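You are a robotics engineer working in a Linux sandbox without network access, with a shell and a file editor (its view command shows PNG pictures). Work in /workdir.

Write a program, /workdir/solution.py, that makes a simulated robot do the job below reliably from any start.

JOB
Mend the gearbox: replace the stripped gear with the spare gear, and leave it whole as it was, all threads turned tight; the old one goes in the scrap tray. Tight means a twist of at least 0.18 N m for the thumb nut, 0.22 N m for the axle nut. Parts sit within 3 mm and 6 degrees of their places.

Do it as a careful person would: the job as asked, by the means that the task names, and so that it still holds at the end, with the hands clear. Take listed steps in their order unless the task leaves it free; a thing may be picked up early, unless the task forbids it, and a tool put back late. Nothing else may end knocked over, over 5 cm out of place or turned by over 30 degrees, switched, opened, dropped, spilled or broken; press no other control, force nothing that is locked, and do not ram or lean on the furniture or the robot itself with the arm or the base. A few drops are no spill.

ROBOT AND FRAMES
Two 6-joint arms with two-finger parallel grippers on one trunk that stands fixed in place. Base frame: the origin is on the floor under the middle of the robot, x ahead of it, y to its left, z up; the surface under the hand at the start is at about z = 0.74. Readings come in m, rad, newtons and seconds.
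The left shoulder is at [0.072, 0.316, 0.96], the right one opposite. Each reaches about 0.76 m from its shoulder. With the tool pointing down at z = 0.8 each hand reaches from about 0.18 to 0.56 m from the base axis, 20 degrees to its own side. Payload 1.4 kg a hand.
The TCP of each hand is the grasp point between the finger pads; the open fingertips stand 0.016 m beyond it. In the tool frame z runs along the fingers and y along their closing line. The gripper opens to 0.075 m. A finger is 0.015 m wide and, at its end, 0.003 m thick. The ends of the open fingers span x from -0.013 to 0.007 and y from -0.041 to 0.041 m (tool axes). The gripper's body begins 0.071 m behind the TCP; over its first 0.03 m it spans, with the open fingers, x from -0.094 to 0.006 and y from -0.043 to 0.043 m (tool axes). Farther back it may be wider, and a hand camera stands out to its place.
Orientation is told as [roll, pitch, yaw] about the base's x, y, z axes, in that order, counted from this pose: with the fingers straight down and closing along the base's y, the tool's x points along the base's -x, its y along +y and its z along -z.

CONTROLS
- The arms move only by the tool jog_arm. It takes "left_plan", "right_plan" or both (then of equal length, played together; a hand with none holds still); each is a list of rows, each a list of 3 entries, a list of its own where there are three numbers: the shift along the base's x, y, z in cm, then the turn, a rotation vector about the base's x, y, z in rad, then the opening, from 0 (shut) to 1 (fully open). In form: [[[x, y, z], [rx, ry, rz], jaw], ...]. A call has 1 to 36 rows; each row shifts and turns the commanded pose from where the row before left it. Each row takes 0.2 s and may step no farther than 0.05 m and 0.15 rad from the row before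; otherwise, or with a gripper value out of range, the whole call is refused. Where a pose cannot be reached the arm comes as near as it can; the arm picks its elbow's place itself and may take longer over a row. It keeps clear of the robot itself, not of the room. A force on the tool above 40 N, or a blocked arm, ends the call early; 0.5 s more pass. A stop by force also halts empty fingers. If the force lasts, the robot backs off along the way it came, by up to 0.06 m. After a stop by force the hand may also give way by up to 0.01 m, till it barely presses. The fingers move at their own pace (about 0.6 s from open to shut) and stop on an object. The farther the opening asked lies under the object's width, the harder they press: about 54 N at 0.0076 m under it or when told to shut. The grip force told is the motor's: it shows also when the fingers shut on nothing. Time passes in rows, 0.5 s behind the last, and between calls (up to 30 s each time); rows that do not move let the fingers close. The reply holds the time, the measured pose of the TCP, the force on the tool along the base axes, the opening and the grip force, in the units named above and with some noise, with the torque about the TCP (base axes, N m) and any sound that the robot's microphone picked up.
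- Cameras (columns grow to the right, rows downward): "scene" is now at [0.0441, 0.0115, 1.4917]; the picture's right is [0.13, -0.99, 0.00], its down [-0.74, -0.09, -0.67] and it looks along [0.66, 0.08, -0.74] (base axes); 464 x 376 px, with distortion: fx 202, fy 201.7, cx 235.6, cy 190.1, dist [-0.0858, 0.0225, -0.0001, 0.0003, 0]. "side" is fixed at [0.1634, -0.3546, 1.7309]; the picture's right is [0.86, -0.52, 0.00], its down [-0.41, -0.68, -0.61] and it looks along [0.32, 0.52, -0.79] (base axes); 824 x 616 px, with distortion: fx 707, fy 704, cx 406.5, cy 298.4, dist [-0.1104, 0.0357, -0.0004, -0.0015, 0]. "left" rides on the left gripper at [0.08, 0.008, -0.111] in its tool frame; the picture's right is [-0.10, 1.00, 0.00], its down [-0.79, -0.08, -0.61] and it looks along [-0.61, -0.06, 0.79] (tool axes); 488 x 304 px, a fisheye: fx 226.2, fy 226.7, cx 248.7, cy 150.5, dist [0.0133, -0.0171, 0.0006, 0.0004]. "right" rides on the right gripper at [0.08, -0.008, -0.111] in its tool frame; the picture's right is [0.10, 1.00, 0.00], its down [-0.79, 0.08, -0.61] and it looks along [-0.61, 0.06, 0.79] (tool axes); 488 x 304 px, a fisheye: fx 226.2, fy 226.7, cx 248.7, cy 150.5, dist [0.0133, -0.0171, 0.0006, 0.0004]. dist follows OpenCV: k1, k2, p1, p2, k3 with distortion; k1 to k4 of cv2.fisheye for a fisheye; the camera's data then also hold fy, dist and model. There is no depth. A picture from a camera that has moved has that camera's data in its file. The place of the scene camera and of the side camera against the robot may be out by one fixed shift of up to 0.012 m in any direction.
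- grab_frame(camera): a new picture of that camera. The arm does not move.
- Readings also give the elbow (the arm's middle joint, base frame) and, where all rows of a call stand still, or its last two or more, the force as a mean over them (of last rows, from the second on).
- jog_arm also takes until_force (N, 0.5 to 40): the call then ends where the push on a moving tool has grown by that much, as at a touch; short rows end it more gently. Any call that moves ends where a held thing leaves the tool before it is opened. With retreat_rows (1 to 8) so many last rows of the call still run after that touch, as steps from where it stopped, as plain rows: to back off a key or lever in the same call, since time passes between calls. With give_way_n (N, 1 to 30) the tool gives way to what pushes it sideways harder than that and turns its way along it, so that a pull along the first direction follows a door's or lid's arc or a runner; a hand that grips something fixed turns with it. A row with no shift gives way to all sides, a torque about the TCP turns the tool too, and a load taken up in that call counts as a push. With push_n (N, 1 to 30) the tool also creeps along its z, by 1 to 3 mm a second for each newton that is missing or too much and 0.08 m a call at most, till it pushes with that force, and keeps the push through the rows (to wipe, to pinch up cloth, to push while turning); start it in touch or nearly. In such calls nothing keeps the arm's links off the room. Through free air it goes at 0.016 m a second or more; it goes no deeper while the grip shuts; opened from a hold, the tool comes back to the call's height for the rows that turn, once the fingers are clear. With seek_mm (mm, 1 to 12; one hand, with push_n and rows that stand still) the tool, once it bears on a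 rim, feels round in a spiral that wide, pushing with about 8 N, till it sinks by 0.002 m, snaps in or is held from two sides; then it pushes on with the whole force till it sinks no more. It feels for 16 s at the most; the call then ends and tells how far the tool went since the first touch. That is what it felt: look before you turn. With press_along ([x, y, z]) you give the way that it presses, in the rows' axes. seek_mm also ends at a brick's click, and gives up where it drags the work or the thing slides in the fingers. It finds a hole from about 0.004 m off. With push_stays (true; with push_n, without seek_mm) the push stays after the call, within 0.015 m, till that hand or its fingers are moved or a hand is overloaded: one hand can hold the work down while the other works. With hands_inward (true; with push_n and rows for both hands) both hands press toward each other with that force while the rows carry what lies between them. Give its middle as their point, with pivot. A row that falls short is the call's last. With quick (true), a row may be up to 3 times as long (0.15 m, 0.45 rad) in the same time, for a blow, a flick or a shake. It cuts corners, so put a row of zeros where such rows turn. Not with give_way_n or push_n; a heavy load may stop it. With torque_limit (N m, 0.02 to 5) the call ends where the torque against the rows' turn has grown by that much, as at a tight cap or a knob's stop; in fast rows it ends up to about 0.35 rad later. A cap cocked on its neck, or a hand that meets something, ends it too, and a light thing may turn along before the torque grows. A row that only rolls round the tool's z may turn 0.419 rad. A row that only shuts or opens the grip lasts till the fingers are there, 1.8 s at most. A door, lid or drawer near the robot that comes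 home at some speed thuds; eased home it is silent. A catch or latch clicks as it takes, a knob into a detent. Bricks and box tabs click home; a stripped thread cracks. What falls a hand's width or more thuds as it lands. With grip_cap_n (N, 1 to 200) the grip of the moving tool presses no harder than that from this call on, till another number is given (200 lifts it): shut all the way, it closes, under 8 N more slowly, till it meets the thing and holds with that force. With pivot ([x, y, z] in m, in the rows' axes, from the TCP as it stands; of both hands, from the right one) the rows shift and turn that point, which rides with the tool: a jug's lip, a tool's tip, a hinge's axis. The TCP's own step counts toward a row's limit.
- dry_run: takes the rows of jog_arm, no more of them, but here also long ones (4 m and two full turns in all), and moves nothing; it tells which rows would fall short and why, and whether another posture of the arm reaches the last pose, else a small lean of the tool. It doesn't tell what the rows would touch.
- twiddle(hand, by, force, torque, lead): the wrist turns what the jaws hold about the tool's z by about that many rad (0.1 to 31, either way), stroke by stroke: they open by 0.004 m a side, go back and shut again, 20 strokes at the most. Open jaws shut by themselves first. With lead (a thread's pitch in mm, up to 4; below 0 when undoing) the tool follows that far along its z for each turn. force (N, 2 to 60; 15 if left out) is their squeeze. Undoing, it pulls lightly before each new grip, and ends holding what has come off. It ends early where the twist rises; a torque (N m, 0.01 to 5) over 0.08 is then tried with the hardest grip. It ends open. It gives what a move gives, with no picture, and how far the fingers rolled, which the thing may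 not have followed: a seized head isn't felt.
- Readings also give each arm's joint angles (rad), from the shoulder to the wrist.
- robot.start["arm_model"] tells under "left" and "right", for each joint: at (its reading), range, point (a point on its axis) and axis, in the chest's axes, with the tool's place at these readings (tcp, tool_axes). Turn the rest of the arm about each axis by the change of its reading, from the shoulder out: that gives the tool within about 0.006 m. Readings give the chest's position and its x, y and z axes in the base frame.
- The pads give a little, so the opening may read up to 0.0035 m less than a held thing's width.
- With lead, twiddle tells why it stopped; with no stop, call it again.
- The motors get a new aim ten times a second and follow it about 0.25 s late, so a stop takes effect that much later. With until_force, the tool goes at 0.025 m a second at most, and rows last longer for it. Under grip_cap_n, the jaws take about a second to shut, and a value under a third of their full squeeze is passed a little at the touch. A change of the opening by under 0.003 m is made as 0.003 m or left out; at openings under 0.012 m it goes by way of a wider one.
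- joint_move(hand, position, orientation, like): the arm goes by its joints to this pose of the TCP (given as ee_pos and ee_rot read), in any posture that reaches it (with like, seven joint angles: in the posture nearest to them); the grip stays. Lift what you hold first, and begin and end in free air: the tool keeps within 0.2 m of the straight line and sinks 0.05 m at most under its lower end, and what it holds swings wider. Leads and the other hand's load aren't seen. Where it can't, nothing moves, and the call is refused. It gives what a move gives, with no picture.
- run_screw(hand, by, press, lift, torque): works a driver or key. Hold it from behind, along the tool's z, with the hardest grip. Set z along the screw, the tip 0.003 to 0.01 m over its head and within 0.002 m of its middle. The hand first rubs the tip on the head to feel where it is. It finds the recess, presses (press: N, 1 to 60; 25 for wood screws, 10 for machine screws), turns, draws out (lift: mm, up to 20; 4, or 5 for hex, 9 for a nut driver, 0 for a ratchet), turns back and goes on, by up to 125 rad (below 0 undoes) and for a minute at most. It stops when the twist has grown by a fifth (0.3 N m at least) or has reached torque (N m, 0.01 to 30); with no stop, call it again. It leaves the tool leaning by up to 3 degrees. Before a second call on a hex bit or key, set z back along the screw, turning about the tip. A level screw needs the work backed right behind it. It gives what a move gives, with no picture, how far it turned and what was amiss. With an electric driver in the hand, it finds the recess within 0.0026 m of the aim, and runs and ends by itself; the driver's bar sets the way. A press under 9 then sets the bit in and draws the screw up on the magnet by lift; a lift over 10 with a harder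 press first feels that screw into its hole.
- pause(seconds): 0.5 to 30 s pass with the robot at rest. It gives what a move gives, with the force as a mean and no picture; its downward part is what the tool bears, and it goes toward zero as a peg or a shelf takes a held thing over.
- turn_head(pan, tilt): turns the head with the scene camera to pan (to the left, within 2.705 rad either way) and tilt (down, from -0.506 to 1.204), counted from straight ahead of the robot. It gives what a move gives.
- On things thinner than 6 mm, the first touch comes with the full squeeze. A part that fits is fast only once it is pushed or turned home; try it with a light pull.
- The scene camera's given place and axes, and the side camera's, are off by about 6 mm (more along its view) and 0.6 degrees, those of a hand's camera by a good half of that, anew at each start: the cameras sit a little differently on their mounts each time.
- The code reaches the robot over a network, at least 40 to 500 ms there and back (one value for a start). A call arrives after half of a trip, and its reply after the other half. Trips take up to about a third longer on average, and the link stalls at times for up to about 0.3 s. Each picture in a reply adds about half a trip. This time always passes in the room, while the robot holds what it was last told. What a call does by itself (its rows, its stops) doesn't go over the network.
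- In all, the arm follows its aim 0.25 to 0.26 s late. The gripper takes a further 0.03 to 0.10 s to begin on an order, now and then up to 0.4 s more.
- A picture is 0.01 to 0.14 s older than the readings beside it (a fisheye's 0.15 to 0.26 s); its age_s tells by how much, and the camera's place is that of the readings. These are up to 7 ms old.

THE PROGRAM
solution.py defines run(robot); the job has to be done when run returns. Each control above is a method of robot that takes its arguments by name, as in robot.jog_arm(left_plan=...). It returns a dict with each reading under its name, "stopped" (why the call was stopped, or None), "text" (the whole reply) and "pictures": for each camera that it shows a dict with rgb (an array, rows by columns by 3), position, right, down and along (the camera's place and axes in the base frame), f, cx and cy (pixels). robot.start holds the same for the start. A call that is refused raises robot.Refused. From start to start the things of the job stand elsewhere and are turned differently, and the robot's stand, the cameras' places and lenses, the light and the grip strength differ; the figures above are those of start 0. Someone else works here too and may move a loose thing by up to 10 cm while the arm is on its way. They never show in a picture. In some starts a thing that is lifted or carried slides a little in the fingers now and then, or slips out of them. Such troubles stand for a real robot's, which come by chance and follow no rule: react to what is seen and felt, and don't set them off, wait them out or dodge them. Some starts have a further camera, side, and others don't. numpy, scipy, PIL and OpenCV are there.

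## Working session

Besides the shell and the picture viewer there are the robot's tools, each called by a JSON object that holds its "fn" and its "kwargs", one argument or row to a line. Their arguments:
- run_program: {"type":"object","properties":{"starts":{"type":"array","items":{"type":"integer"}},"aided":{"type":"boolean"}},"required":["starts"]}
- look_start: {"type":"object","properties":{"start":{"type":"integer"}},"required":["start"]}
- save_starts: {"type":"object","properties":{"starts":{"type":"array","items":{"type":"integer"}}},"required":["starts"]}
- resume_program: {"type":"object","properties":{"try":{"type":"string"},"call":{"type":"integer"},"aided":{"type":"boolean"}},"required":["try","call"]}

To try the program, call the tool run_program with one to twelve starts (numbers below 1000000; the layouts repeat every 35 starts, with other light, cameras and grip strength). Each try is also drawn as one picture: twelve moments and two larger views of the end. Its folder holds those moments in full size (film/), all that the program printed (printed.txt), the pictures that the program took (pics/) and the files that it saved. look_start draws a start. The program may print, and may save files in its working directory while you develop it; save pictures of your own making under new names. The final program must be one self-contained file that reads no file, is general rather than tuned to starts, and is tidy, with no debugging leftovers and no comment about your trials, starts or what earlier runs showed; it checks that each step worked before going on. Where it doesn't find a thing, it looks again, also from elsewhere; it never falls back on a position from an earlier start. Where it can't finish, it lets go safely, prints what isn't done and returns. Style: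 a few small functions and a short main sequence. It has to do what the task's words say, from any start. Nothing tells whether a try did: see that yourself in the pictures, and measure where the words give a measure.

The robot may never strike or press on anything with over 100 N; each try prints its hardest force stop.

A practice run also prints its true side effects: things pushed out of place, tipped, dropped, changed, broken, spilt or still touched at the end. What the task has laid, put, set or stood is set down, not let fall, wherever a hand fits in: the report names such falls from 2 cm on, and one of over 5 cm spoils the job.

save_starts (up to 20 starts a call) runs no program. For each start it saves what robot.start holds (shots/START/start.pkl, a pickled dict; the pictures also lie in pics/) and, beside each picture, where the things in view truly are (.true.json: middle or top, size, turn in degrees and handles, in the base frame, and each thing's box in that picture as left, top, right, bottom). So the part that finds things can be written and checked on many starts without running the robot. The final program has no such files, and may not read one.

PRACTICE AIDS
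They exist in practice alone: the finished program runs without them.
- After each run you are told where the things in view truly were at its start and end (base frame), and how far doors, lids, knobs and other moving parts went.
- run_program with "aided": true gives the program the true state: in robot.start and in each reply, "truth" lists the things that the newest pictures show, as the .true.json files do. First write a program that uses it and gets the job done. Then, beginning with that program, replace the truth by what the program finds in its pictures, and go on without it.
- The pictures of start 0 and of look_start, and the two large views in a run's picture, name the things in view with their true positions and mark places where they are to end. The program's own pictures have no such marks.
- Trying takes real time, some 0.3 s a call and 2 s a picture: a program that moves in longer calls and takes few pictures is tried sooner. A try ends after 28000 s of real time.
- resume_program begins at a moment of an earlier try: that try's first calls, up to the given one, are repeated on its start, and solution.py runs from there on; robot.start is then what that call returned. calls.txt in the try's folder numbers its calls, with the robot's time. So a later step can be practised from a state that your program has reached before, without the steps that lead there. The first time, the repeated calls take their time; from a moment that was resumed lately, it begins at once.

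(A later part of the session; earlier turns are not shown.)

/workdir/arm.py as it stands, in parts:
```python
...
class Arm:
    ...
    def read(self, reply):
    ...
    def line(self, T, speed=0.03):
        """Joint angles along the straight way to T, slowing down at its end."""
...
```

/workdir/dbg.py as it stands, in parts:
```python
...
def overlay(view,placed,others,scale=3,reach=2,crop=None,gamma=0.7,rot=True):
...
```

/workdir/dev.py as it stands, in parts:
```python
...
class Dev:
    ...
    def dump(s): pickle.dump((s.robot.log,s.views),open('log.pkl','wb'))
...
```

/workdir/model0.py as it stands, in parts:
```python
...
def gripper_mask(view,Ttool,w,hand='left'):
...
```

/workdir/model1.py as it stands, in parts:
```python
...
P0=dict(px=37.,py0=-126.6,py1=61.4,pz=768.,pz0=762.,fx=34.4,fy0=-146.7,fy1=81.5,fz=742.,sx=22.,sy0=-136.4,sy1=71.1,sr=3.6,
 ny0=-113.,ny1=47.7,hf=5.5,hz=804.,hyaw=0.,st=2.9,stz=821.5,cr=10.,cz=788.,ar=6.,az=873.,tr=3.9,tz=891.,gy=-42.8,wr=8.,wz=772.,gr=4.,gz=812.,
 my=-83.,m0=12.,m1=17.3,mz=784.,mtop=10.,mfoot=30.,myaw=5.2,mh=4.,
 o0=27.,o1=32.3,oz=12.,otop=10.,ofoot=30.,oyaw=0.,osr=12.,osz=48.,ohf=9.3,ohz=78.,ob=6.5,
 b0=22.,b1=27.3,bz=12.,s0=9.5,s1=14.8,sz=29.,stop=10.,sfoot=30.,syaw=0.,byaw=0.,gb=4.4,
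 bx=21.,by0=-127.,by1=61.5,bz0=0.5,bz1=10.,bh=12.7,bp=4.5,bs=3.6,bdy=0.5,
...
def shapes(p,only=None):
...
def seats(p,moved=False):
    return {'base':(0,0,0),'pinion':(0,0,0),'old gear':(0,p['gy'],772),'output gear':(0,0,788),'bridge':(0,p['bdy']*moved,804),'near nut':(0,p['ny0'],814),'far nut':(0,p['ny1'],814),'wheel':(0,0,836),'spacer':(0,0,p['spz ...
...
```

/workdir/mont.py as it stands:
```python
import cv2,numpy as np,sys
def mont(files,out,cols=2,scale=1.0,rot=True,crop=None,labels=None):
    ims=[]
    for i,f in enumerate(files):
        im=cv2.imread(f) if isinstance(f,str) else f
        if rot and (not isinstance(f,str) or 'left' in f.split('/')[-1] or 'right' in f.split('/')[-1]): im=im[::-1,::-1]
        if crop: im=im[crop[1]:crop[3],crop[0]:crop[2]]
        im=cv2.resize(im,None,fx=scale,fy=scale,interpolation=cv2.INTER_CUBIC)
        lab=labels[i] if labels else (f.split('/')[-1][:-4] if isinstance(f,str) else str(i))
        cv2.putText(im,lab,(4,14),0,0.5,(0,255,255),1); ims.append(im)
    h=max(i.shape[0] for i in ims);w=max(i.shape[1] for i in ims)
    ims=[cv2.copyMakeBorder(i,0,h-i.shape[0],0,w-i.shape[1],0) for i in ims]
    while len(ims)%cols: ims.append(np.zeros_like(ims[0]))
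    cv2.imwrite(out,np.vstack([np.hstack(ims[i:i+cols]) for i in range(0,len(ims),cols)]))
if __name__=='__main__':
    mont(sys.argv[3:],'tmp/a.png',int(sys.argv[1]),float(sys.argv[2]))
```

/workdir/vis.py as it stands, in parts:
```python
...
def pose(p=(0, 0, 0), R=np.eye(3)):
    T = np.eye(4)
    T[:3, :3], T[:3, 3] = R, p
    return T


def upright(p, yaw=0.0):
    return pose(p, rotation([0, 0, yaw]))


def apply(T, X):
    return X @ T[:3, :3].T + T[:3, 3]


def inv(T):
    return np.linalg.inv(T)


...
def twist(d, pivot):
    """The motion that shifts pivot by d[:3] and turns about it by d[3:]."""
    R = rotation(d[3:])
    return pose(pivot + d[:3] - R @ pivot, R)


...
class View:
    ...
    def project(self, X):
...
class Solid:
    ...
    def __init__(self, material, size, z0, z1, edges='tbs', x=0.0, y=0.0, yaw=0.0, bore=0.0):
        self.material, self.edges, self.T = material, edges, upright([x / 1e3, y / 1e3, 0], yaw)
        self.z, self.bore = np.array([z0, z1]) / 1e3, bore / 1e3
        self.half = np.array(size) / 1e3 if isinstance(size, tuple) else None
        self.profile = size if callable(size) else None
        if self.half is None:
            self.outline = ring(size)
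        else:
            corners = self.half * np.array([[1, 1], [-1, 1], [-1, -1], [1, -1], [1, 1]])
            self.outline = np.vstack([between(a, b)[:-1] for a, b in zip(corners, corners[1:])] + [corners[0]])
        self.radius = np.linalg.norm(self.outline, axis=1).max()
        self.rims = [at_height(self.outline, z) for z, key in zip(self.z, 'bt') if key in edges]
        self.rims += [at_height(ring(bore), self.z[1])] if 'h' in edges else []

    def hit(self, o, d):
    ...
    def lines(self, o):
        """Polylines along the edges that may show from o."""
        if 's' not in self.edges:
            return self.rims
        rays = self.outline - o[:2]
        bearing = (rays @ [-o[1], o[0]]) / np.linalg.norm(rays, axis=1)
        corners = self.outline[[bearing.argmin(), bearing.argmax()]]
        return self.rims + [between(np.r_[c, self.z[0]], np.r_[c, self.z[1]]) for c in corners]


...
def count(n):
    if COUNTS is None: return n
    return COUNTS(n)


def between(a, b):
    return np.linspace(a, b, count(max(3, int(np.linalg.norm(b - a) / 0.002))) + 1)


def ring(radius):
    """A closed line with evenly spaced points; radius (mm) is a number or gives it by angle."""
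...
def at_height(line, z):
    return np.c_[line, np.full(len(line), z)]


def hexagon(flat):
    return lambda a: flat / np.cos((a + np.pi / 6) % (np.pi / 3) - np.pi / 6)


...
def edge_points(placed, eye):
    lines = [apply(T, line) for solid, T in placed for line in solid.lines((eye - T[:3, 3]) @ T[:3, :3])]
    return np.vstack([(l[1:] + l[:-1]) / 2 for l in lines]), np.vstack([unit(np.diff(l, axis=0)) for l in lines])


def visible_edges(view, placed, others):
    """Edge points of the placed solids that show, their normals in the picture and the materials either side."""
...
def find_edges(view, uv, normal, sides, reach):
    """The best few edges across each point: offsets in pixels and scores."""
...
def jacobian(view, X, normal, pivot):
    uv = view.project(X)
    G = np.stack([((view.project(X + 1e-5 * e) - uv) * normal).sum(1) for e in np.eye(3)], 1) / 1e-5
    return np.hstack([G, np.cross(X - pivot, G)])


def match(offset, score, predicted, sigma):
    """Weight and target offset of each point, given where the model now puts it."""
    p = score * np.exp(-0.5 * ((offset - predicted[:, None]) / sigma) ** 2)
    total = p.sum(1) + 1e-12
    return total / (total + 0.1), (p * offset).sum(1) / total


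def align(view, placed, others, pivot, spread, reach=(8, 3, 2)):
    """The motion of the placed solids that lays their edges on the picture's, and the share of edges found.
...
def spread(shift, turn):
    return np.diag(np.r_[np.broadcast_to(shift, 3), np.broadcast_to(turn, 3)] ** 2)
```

View /workdir/tmp/a.png

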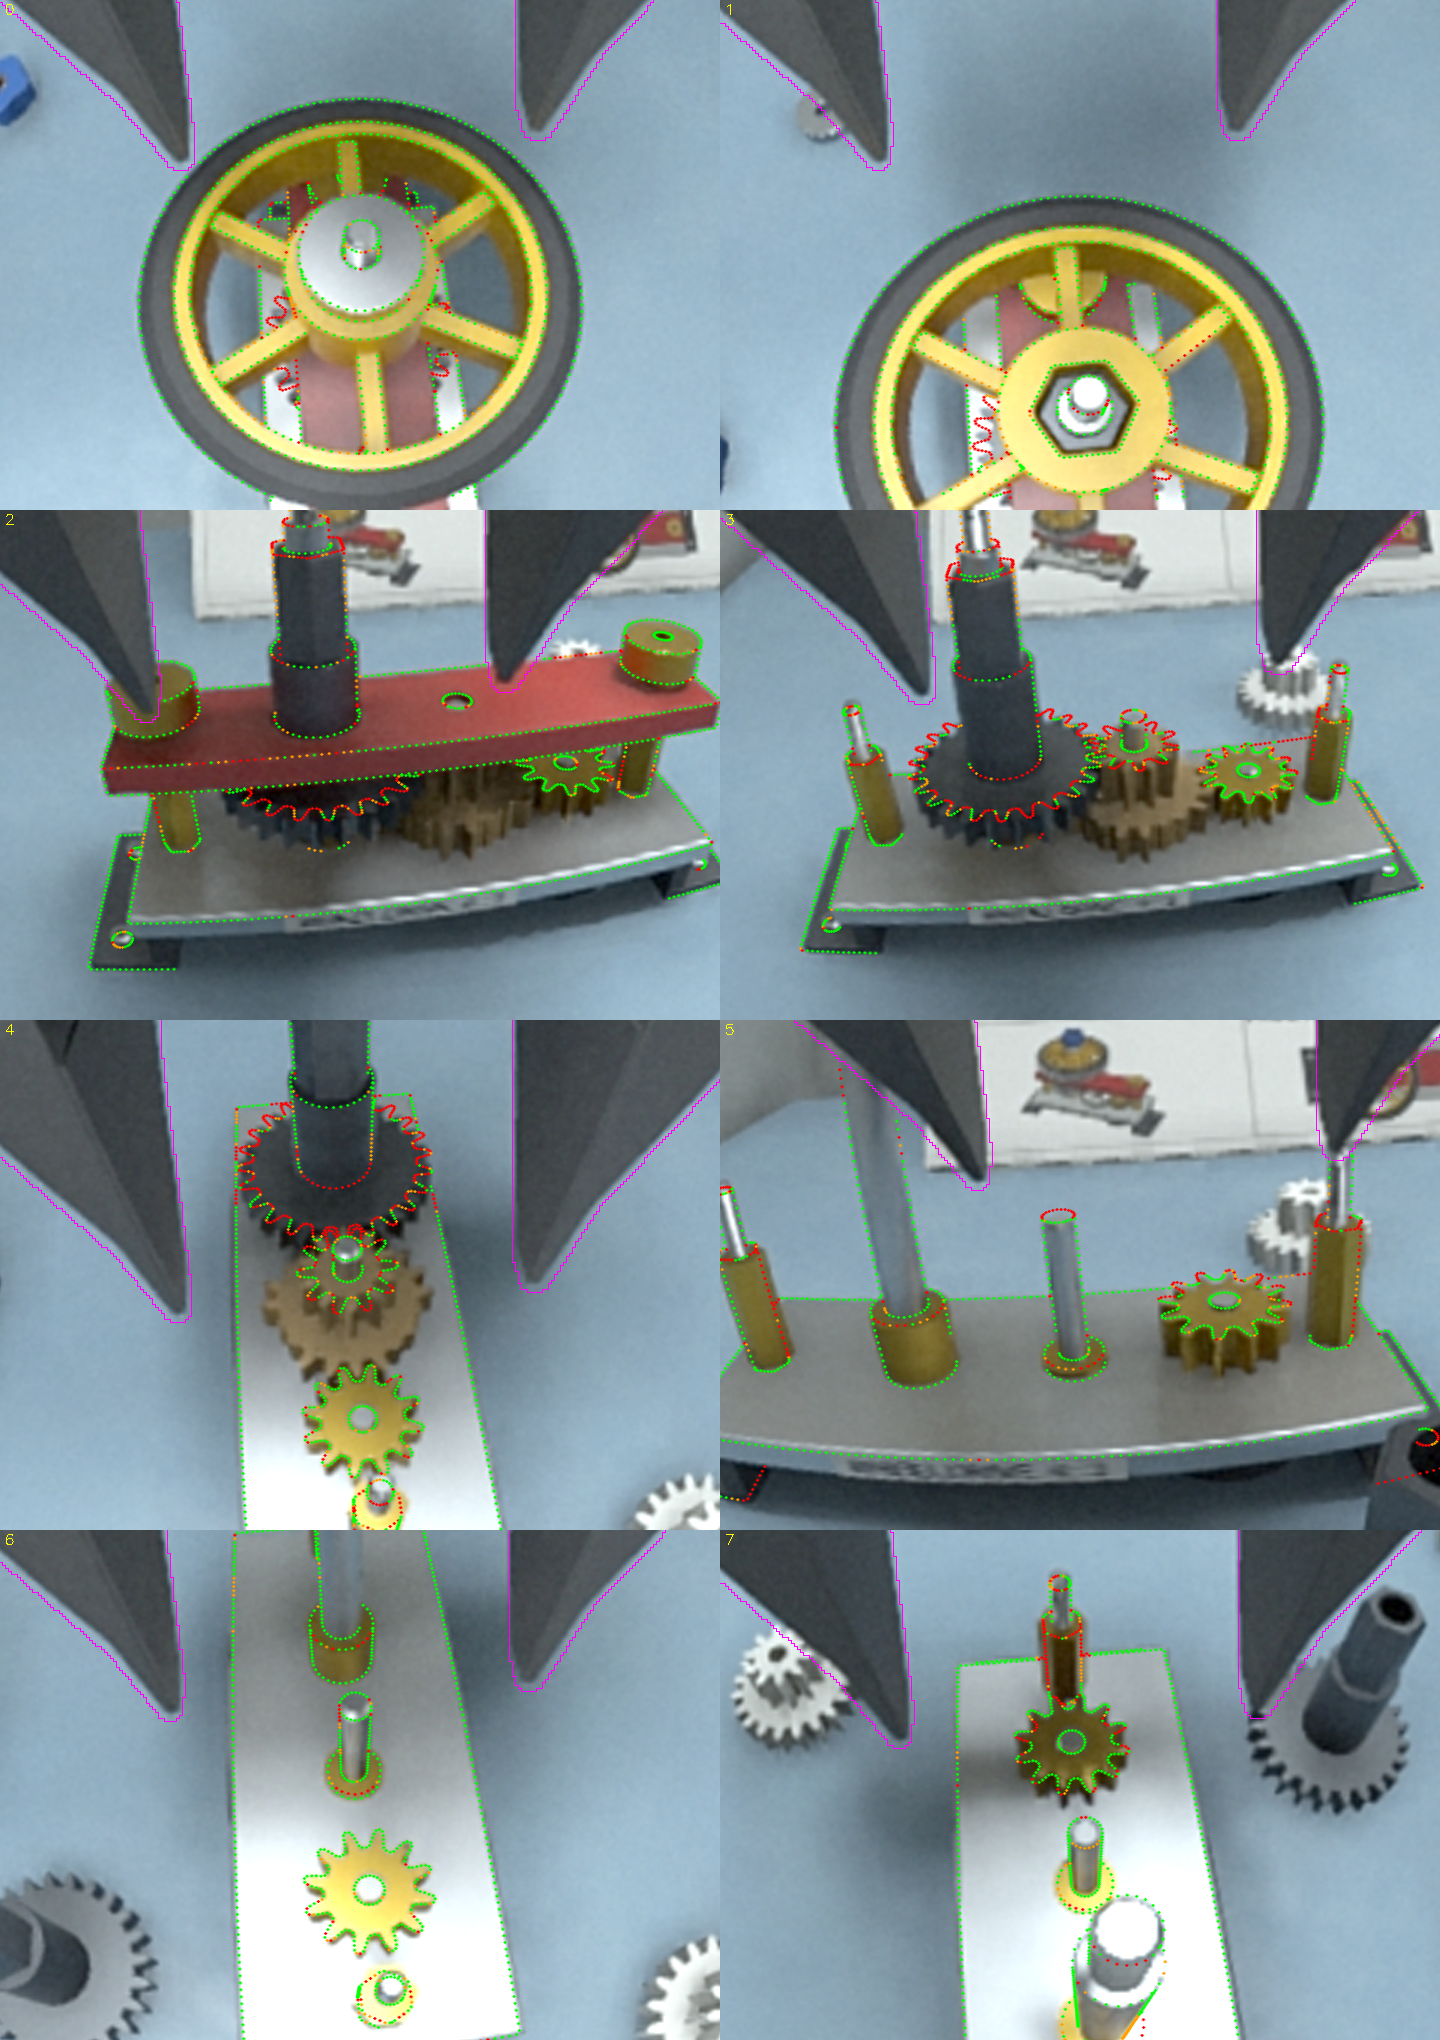

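```bash
cd /workdir; python3 - <<'EOF'
s=open('vis.py').read()
s=s.replace("""            self.outline = ring(size)
        else:
            corners = self.half * np.array([[1, 1], [-1, 1], [-1, -1], [1, -1], [1, 1]])
            self.outline = np.vstack([between(a, b)[:-1] for a, b in zip(corners, corners[1:])] + [corners[0]])
        self.radius = np.linalg.norm(self.outline, axis=1).max()
        self.rims = [at_height(self.outline, z) for z, key in zip(self.z, 'bt') if key in edges]
        self.rims += [at_height(ring(bore), self.z[1])] if 'h' in edges else []
""","""            self.outline = polar(size)
        else:
            self.outline = self.half * np.array([[1, 1], [-1, 1], [-1, -1], [1, -1], [1, 1]])
        self.radius = np.linalg.norm(self.outline, axis=1).max()
        step = 0.0012 if self.profile else 0.002
        self.rims = [spaced(self.outline, z, step) for z, key in zip(self.z, 'bt') if key in edges]
        self.rims += [spaced(polar(bore), self.z[1], step)] if 'h' in edges else []
""")
a=s.index("def between(");b=s.index("def hexagon(")
s=s[:a]+'''def polar(radius):
    a = np.linspace(0, 2 * np.pi, 721)
    return np.c_[np.cos(a), np.sin(a)] * np.reshape(radius(a) if callable(radius) else radius, (-1, 1)) / 1e3


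def spaced(line, z, step):
    """Evenly spaced points along a level line at height z."""
    length = np.r_[0, np.cumsum(np.linalg.norm(np.diff(line, axis=0), axis=1))]
    even = np.linspace(0, length[-1], count(max(24, int(length[-1] / step))) + 1)
    return np.c_[np.interp(even, length, line[:, 0]), np.interp(even, length, line[:, 1]), np.full(len(even), z)]


'''+s[b:]
s=s.replace("""        return self.rims + [between(np.r_[c, self.z[0]], np.r_[c, self.z[1]]) for c in corners]""","""        return self.rims + [np.linspace(np.r_[c, self.z[0]], np.r_[c, self.z[1]], self.levels) for c in corners]""")
s=s.replace("""        step = 0.0012 if self.profile else 0.002
""","""        self.levels, step = count(max(3, int((z1 - z0) / 2))) + 1, 0.0012 if self.profile else 0.002
""")
open('vis.py','w').write(s)
EOF
cat > shapefit.py <<'EOF'
import vis
from vis import *
def shapefit(items,shapes,P,names,reaches=(3,2,2),sig=2.0,verbose=True):
    """items: (view, fn, camspread) with fn(shapes,P)->(placed, others). Updates view.T, returns params."""
    P=dict(P);P0=dict(P);n=len(names)
    for reach in reaches:
        rec=[];vis.COUNTS=lambda k:(rec.append(k),k)[1];sh=shapes(P);alt=[]
        for k in names:
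            Q=dict(P);Q[k]+=0.02;it=iter(rec);vis.COUNTS=lambda k:next(it);alt.append((shapes(Q),Q))
        vis.COUNTS=None;blocks=[]
        for v,fn,cs in items:
            placed,others=fn(sh,P);eye=v.T[:3,3]
            X,nr,sides,weight,idx=visible_edges(v,placed,others)
            if len(X)<8: continue
            uv=v.project(X);o,s=find_edges(v,uv,nr,sides,reach)
            Jp=np.stack([((v.project(edge_points(fn(a,Q)[0],eye)[0][idx])-uv)*nr).sum(1)/0.02 for a,Q in alt],1);Jp[np.abs(Jp)>12]=0
            piv=X.mean(0);blocks.append((v,piv,Jp,jacobian(v,X,nr,piv),o,s,weight,np.linalg.inv(cs)))
        dp=np.zeros(n);dc=[np.zeros(6) for b in blocks]
        dev=np.array([P[k]-P0[k] for k in names])
        for sigma in np.repeat(np.geomspace(reach/2,0.6,4),3):
            H=np.eye(n)/sig**2;g=-dev/sig**2;keep=[];rs=[]
            for (v,piv,Jp,Jc,o,s,weight,pr),c in zip(blocks,dc):
                pred=Jp@dp+Jc@c;w,t=match(o,s,pred,sigma);rs.append(((w*weight).sum()/weight.sum(),np.sqrt((w*(t-pred)**2).sum()/w.sum())));w=w*weight/(sigma**2+1)
                Hc=np.linalg.inv((Jc.T*w)@Jc+pr);B=(Jc.T*w)@Jp;gc=(Jc.T*w)@t
                H+=(Jp.T*w)@Jp-B.T@Hc@B;g+=(Jp.T*w)@t-B.T@Hc@gc;keep.append((Hc,B,gc))
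            dp=np.linalg.solve(H,g);dc=[Hc@(gc-B@dp) for Hc,B,gc in keep]
        for k,x in zip(names,dp):P[k]+=x
        for b,c in zip(blocks,dc): b[0].T=inv(twist(c,b[1]))@b[0].T
        if verbose: print(reach,np.mean(rs,0).round(3),flush=True)
    sd=np.sqrt(np.diag(np.linalg.inv(H)))
    if verbose: print(', '.join(f'{k}={P[k]:.2f}({e:.2f})' for k,e in zip(names,sd)))
    return P
EOF
cat > t11.py <<'EOF'
from model1 import *
from shapefit import shapefit
import pickle,dbg
from mont import mont
items=[]
def mk(on,mv):
    def fn(sh,p):
        se=seats(p,mv);return [(s,pose(G+np.array(se[n])/1e3)@s.T) for n in on for s in sh[n]],[]
    return fn
for pic,T,free,on,mv,n in pickle.load(open('tmp/items.pkl','rb')):
    v=View(pic);v.T=T;v.free=free;items.append((v,mk(on,mv),spread(.005,.03)))
P=dict(P0);P.update(oyaw=20*np.pi/24,hyaw=20*np.pi/6,hf=6.,gz=811.,wsz=19.,oz=11.)
names=[k for k in P if k not in ('ny0','ny1','bz1','pz0','b0','b1','bz','byaw','kr','ka','kz0','kz1','kb','kc','kyaw','wsz0','spz')]
P=shapefit(items,shapes,P,names,(3,3,2,2))
pickle.dump(P,open('tmp/P1.pkl','wb'))
ims=[]
for (v,fn,_),it in zip(items,pickle.load(open('tmp/items.pkl','rb'))):
    if it[-1] in (316,677,689,801,811,750): ims.append(dbg.overlay(v,*fn(shapes(P),P),3,crop='auto'))
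mont(ims,'tmp/a.png',2,1,rot=False)
EOF
time python3 t11.py
```

```text
3 [0.706 0.395]
3 [0.718 0.392]
2 [0.718 0.39 ]
2 [0.718 0.391]
px=36.94(0.03), py0=-126.46(0.07), py1=61.38(0.08), pz=768.87(0.07), fx=34.69(0.06), fy0=-146.85(0.10), fy1=81.32(0.11), fz=741.61(0.13), sx=21.83(0.08), sy0=-136.68(0.11), sy1=71.38(0.13), sr=3.72(0.05), hf=6.26(0.03), hz=804.02(0.13), hyaw=10.83(0.28), st=2.88(0.04), stz=824.03(0.10), cr=10.80(0.05), cz=787.93(0.18), ar=5.85(0.03), az=872.67(0.13), tr=3.72(0.03), tz=892.37(0.12), gy=-42.86(0.05), wr=9.01(0.07), wz=771.00(0.20), gr=3.63(0.04), gz=811.13(0.14), my=-83.19(0.05), m0=12.02(0.07), m1=16.71(0.15), mz=783.87(0.08), mtop=12.08(1.30), mfoot=29.94(1.15), myaw=5.24(0.05), mh=3.59(0.05), o0=27.00(0.10), o1=31.81(0.08), oz=10.61(0.08), otop=10.62(1.17), ofoot=30.41(1.13), oyaw=2.61(0.03), osr=12.74(0.04), osz=47.95(0.14), ohf=9.36(0.04), ohz=77.10(0.11), ob=6.50(2.00), s0=11.07(0.17), s1=13.00(0.17), sz=29.96(0.14), stop=10.77(1.87), sfoot=30.33(1.93), syaw=0.02(0.20), gb=4.61(0.08), bx=20.89(0.03), by0=-126.77(0.09), by1=61.65(0.13), bz0=0.72(0.07), bh=13.72(0.09), bp=4.93(0.07), bs=3.28(0.11), bdy=0.00(0.09), nr=13.06(0.04), nz0=4.70(0.13), nz1=15.03(0.09), nb=3.13(0.08), wt=59.84(0.08), wt0=5.96(0.47), wt1=20.51(0.15), wro=48.90(0.07), wri=44.78(0.07), wrz=24.38(0.14), wh=18.81(0.05), whz=36.53(0.16), ws=2.81(0.03), wsz=20.36(0.16), wb=9.92(0.05), spr=14.78(0.05), spb=4.76(0.12), spz0=873.51(0.19)
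real	1m22.198s
user	1m24.111s
sys	0m1.723s
```

View /workdir/tmp/a.png

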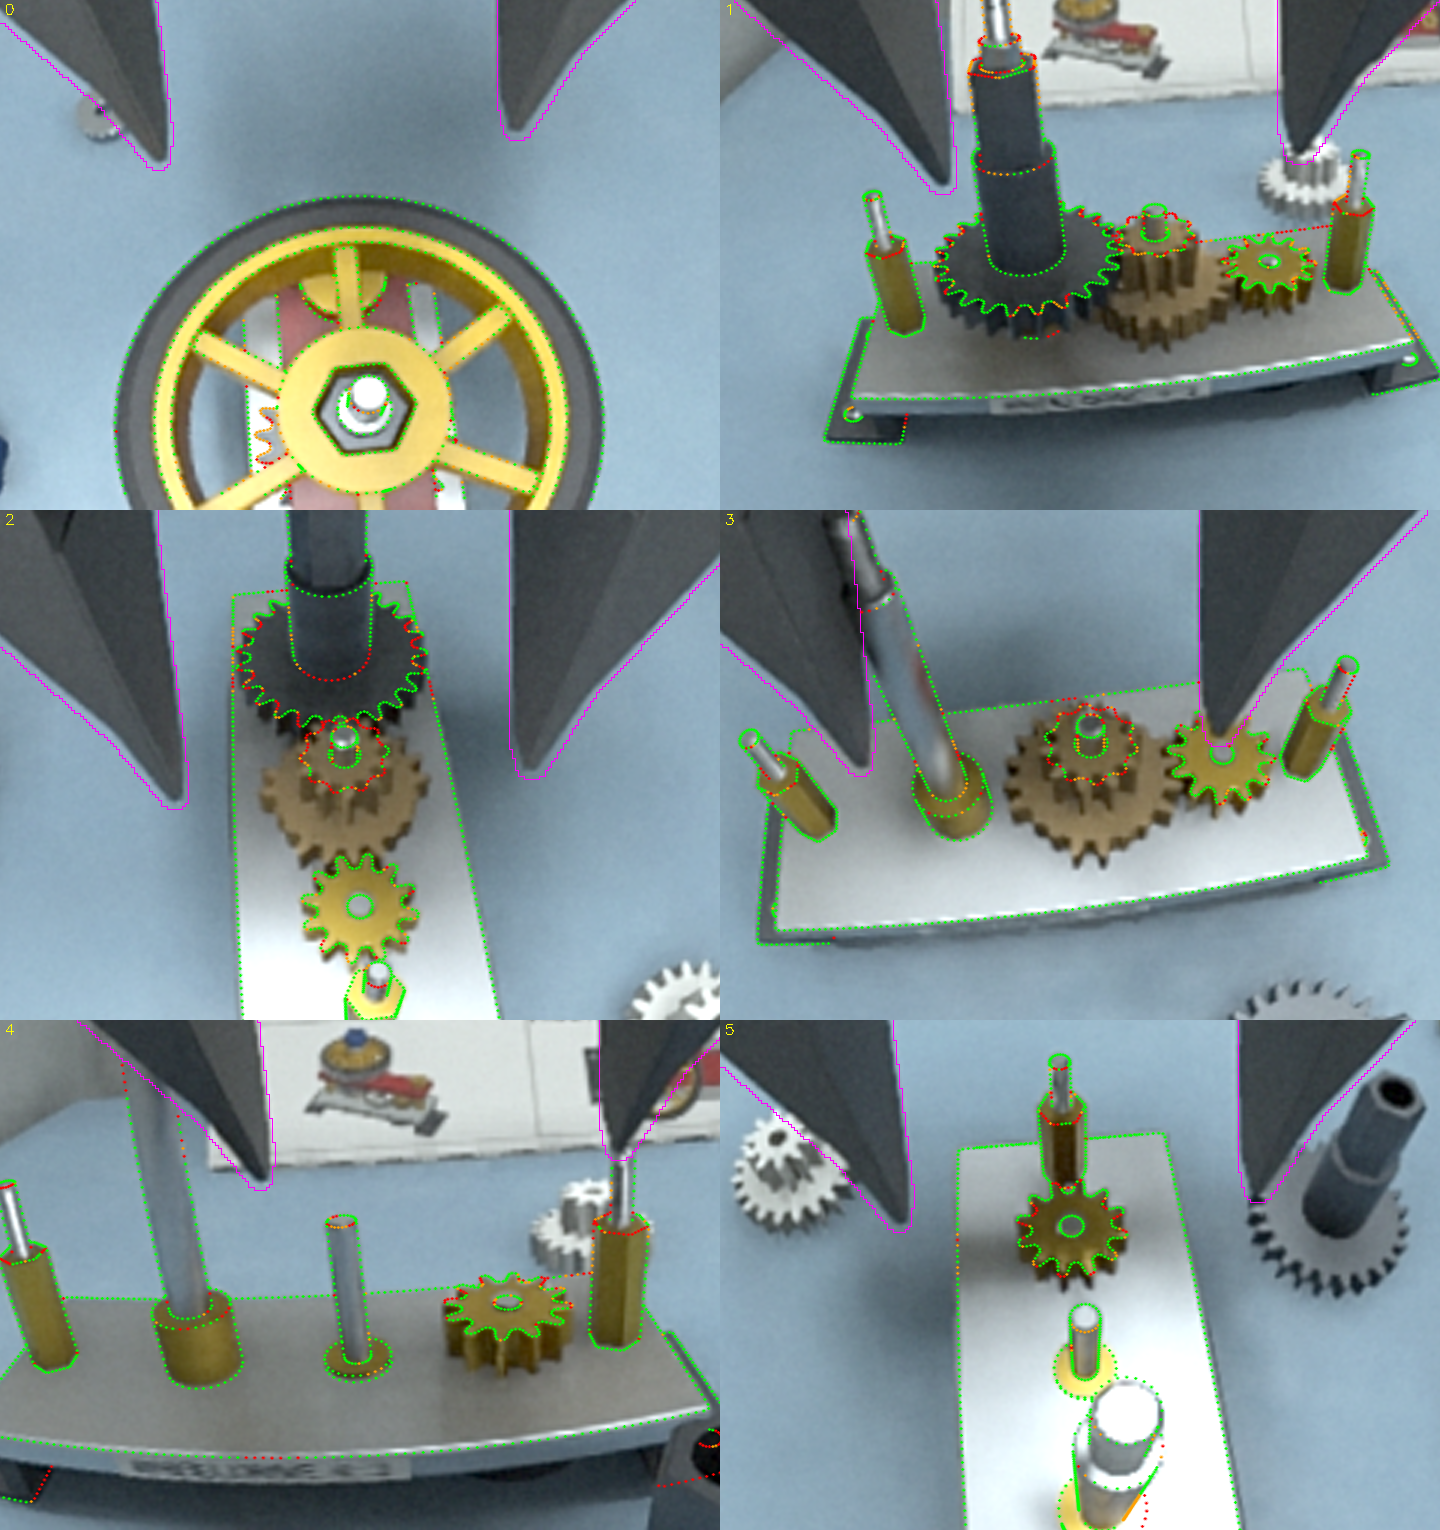

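```bash
cd /workdir; cat > t12.py <<'EOF'
from model1 import *
from model0 import gripper_mask
from shapefit import shapefit
import pickle,dbg
from mont import mont
np.set_printoptions(precision=1,suppress=True,linewidth=200)
P=pickle.load(open('tmp/P1.pkl','rb'));P.update(s0=9.5,s1=14.5,sz=29.,bz=11.,syaw=0,byaw=0)
log,views=pickle.load(open('runs/017_start0/log.pkl','rb'));items=[]
W=upright([.614,.213,.74],np.radians(-5))
fn=lambda sh,p:([(s,W@s.T) for s in sh['new gear']],[])
sh=lambda p:shapes(p,['new gear'])
vs=[]
for r in views:
    if r['tag']=='spare':
        v=View(r['pic']);v.T=r['T'];gripper_mask(v,r['tool'],r['width']);vs.append(v)
best=[]
for by in (0,20*np.pi/20):
  for sy in np.arange(4)*20*np.pi/20:
    Q=dict(P,byaw=by,syaw=sy);qs=[align(v,fn(sh(Q),Q)[0],[],W[:3,3],spread(.003,.01),(6,3,2))[1] for v in vs];print(by,sy,np.round(qs,2)*100);best.append((np.mean(qs),by,sy))
_,P['byaw'],P['syaw']=max(best)
for v in vs:
    D,q,H=align(v,fn(sh(P),P)[0],[],W[:3,3],spread(.003,.01),(6,3,2));v.T=inv(D)@v.T;print(q,(apply(D,W[:3,3])-W[:3,3])*1e3);items.append((v,fn,spread(.002,.01)))
P=shapefit(items,sh,P,['b0','b1','bz','s0','s1','sz','stop','sfoot','syaw','byaw','gb','otop','ofoot'],(3,2,2,2))
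pickle.dump(P,open('tmp/P2.pkl','wb'))
ims=[]
for v in vs:
    c=v.project(W[:3,3]+[0,0,.015]);ims.append(dbg.overlay(v,*fn(sh(P),P),4,crop=(int(c[0])-55,max(0,int(c[1])-55),110,110)))
mont(ims,'tmp/a.png',4,1,rot=False)
EOF
time python3 t12.py
```

```text
0 0.0 [53. 54. 58. 17. 72. 84. 40.]
0 3.141592653589793 [41. 39. 39. 17. 54. 71. 30.]
0 6.283185307179586 [35. 16. 35. 21. 50. 75. 28.]
0 9.42477796076938 [39. 37. 38. 19. 54. 71. 32.]
3.141592653589793 0.0 [36. 34. 37. 25. 28. 27. 32.]
3.141592653589793 3.141592653589793 [29. 25. 25. 27. 28. 26. 24.]
3.141592653589793 6.283185307179586 [23. 20. 22. 28. 30. 30. 18.]
3.141592653589793 9.42477796076938 [26. 13. 24. 28. 28. 26. 26.]
0.5288102559356739 [ 1.1 -0.8 -1.8]
0.544766763816831 [ 1.2  1.9 -2.2]
0.5797638863386512 [ 1.7  0.2 -2.8]
0.16557464986958406 [-0.9  0.1  1.2]
0.7216724081641456 [ 2.3  2.8 -1.4]
0.8369812325816846 [3.1 3.1 0.6]
0.4032173330228602 [ 6.2 -1.5 -3.3]
3 [0.6 0.3]
2 [0.6 0.3]
2 [0.6 0.3]
2 [0.6 0.3]
b0=22.26(0.21), b1=27.25(0.20), bz=11.45(0.93), s0=9.55(0.21), s1=14.64(0.19), sz=28.62(0.87), stop=11.64(1.49), sfoot=30.57(1.51), syaw=-0.10(0.16), byaw=-0.13(0.10), gb=4.06(0.24), otop=12.18(1.35), ofoot=30.88(1.42)
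real	0m3.107s
user	0m3.139s
sys	0m0.180s
```

View /workdir/tmp/a.png

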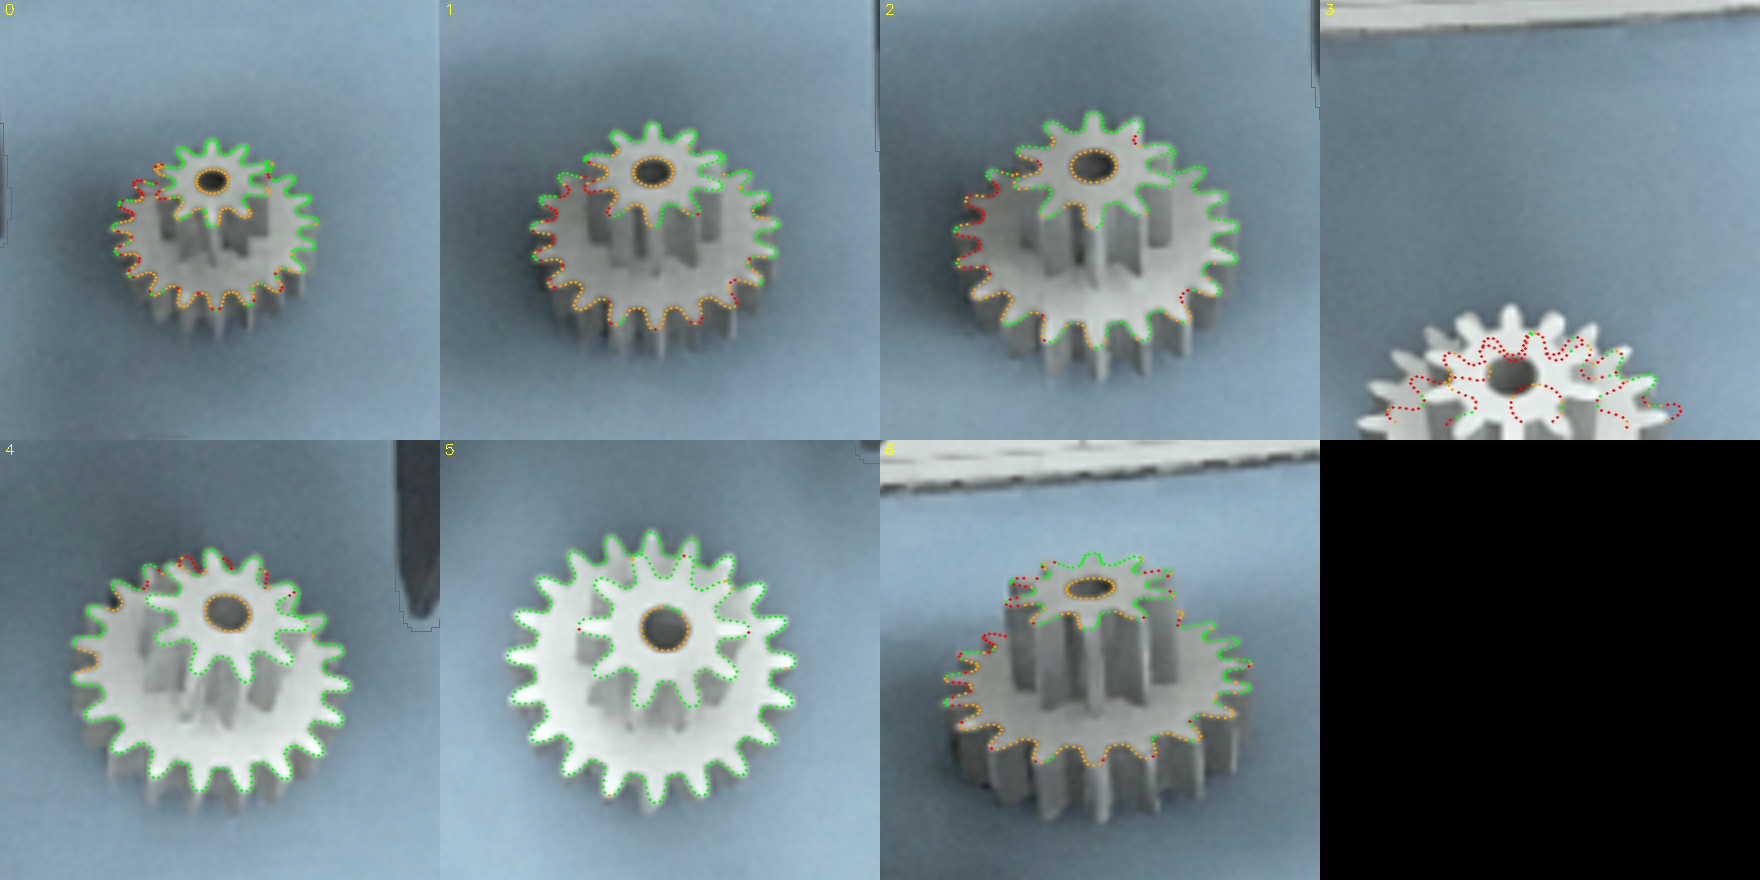

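```bash
cd /workdir; mkdir -p old; cp vis.py arm.py parts.py dev.py model0.py model1.py old/; sed -i 's/^    d=pickle.load(open(f.shots.{s}.start.pkl.,.rb.))/    d=pickle.load(open(f"shots\/{s}\/start.pkl","rb"))/' fitfinger.py; python3 fitfinger.py | tail -18
```

```text
0 3.077736151498832 {'xf': 7.78, 'ztip': 12.95, 'ytip': 1.75, 'yk': 6.38, 'zk': -12.68, 'yo': 22.81, 'zo': -52.53, 'xb0': -7.64, 'xb1': -46.12, 'zb': -63.12}
1 0.5282498243524083 {'xf': 7.53, 'ztip': 13.32, 'ytip': 2.14, 'yk': 6.83, 'zk': -13.0, 'yo': 23.1, 'zo': -52.18, 'xb0': -8.07, 'xb1': -45.24, 'zb': -63.33}
2 0.38184753151688705 {'xf': 7.43, 'ztip': 13.51, 'ytip': 2.25, 'yk': 6.89, 'zk': -12.87, 'yo': 23.17, 'zo': -52.11, 'xb0': -7.95, 'xb1': -45.23, 'zb': -63.55}
3 0.3276334711717094 {'xf': 7.42, 'ztip': 13.39, 'ytip': 2.29, 'yk': 6.94, 'zk': -13.02, 'yo': 23.15, 'zo': -52.13, 'xb0': -7.47, 'xb1': -45.5, 'zb': -63.76}
4 0.30397441665695374 {'xf': 7.45, 'ztip': 13.31, 'ytip': 2.27, 'yk': 6.95, 'zk': -13.11, 'yo': 23.12, 'zo': -52.16, 'xb0': -7.28, 'xb1': -45.58, 'zb': -63.94}
5 0.29819188487656806 {'xf': 7.48, 'ztip': 13.26, 'ytip': 2.26, 'yk': 6.93, 'zk': -13.16, 'yo': 23.09, 'zo': -52.17, 'xb0': -7.25, 'xb1': -45.62, 'zb': -64.11}
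[-0.   -0.29  0.   -2.16  2.64 -1.53] [2.59 1.85 2.74 7.48 3.46 5.74]
[-2.73  0.12  0.18  5.73  5.41  5.21]
[[ -2.73   0.12   0.18   5.73   5.41   5.21]
 [  2.77   0.46  -2.99  -9.29   3.09  -5.6 ]
 [ -0.68  -0.6   -1.7    1.04   6.32   2.22]
 [ -3.44  -3.13   4.55  -7.44   2.59  -6.26]
 [  1.24  -1.79  -4.38   4.98   1.48   4.06]
 [ -1.29   2.01   1.37 -12.19   0.61  -1.85]
 [ -0.62  -0.16  -4.38  -3.64   2.5    7.78]
 [  0.06   0.25  -1.86  -9.47   3.2   -6.28]
 [ -0.55   1.44   1.91   4.74  -0.11   3.46]
 [  5.71   0.48  -4.88  -7.22   2.03  -9.57]]
```

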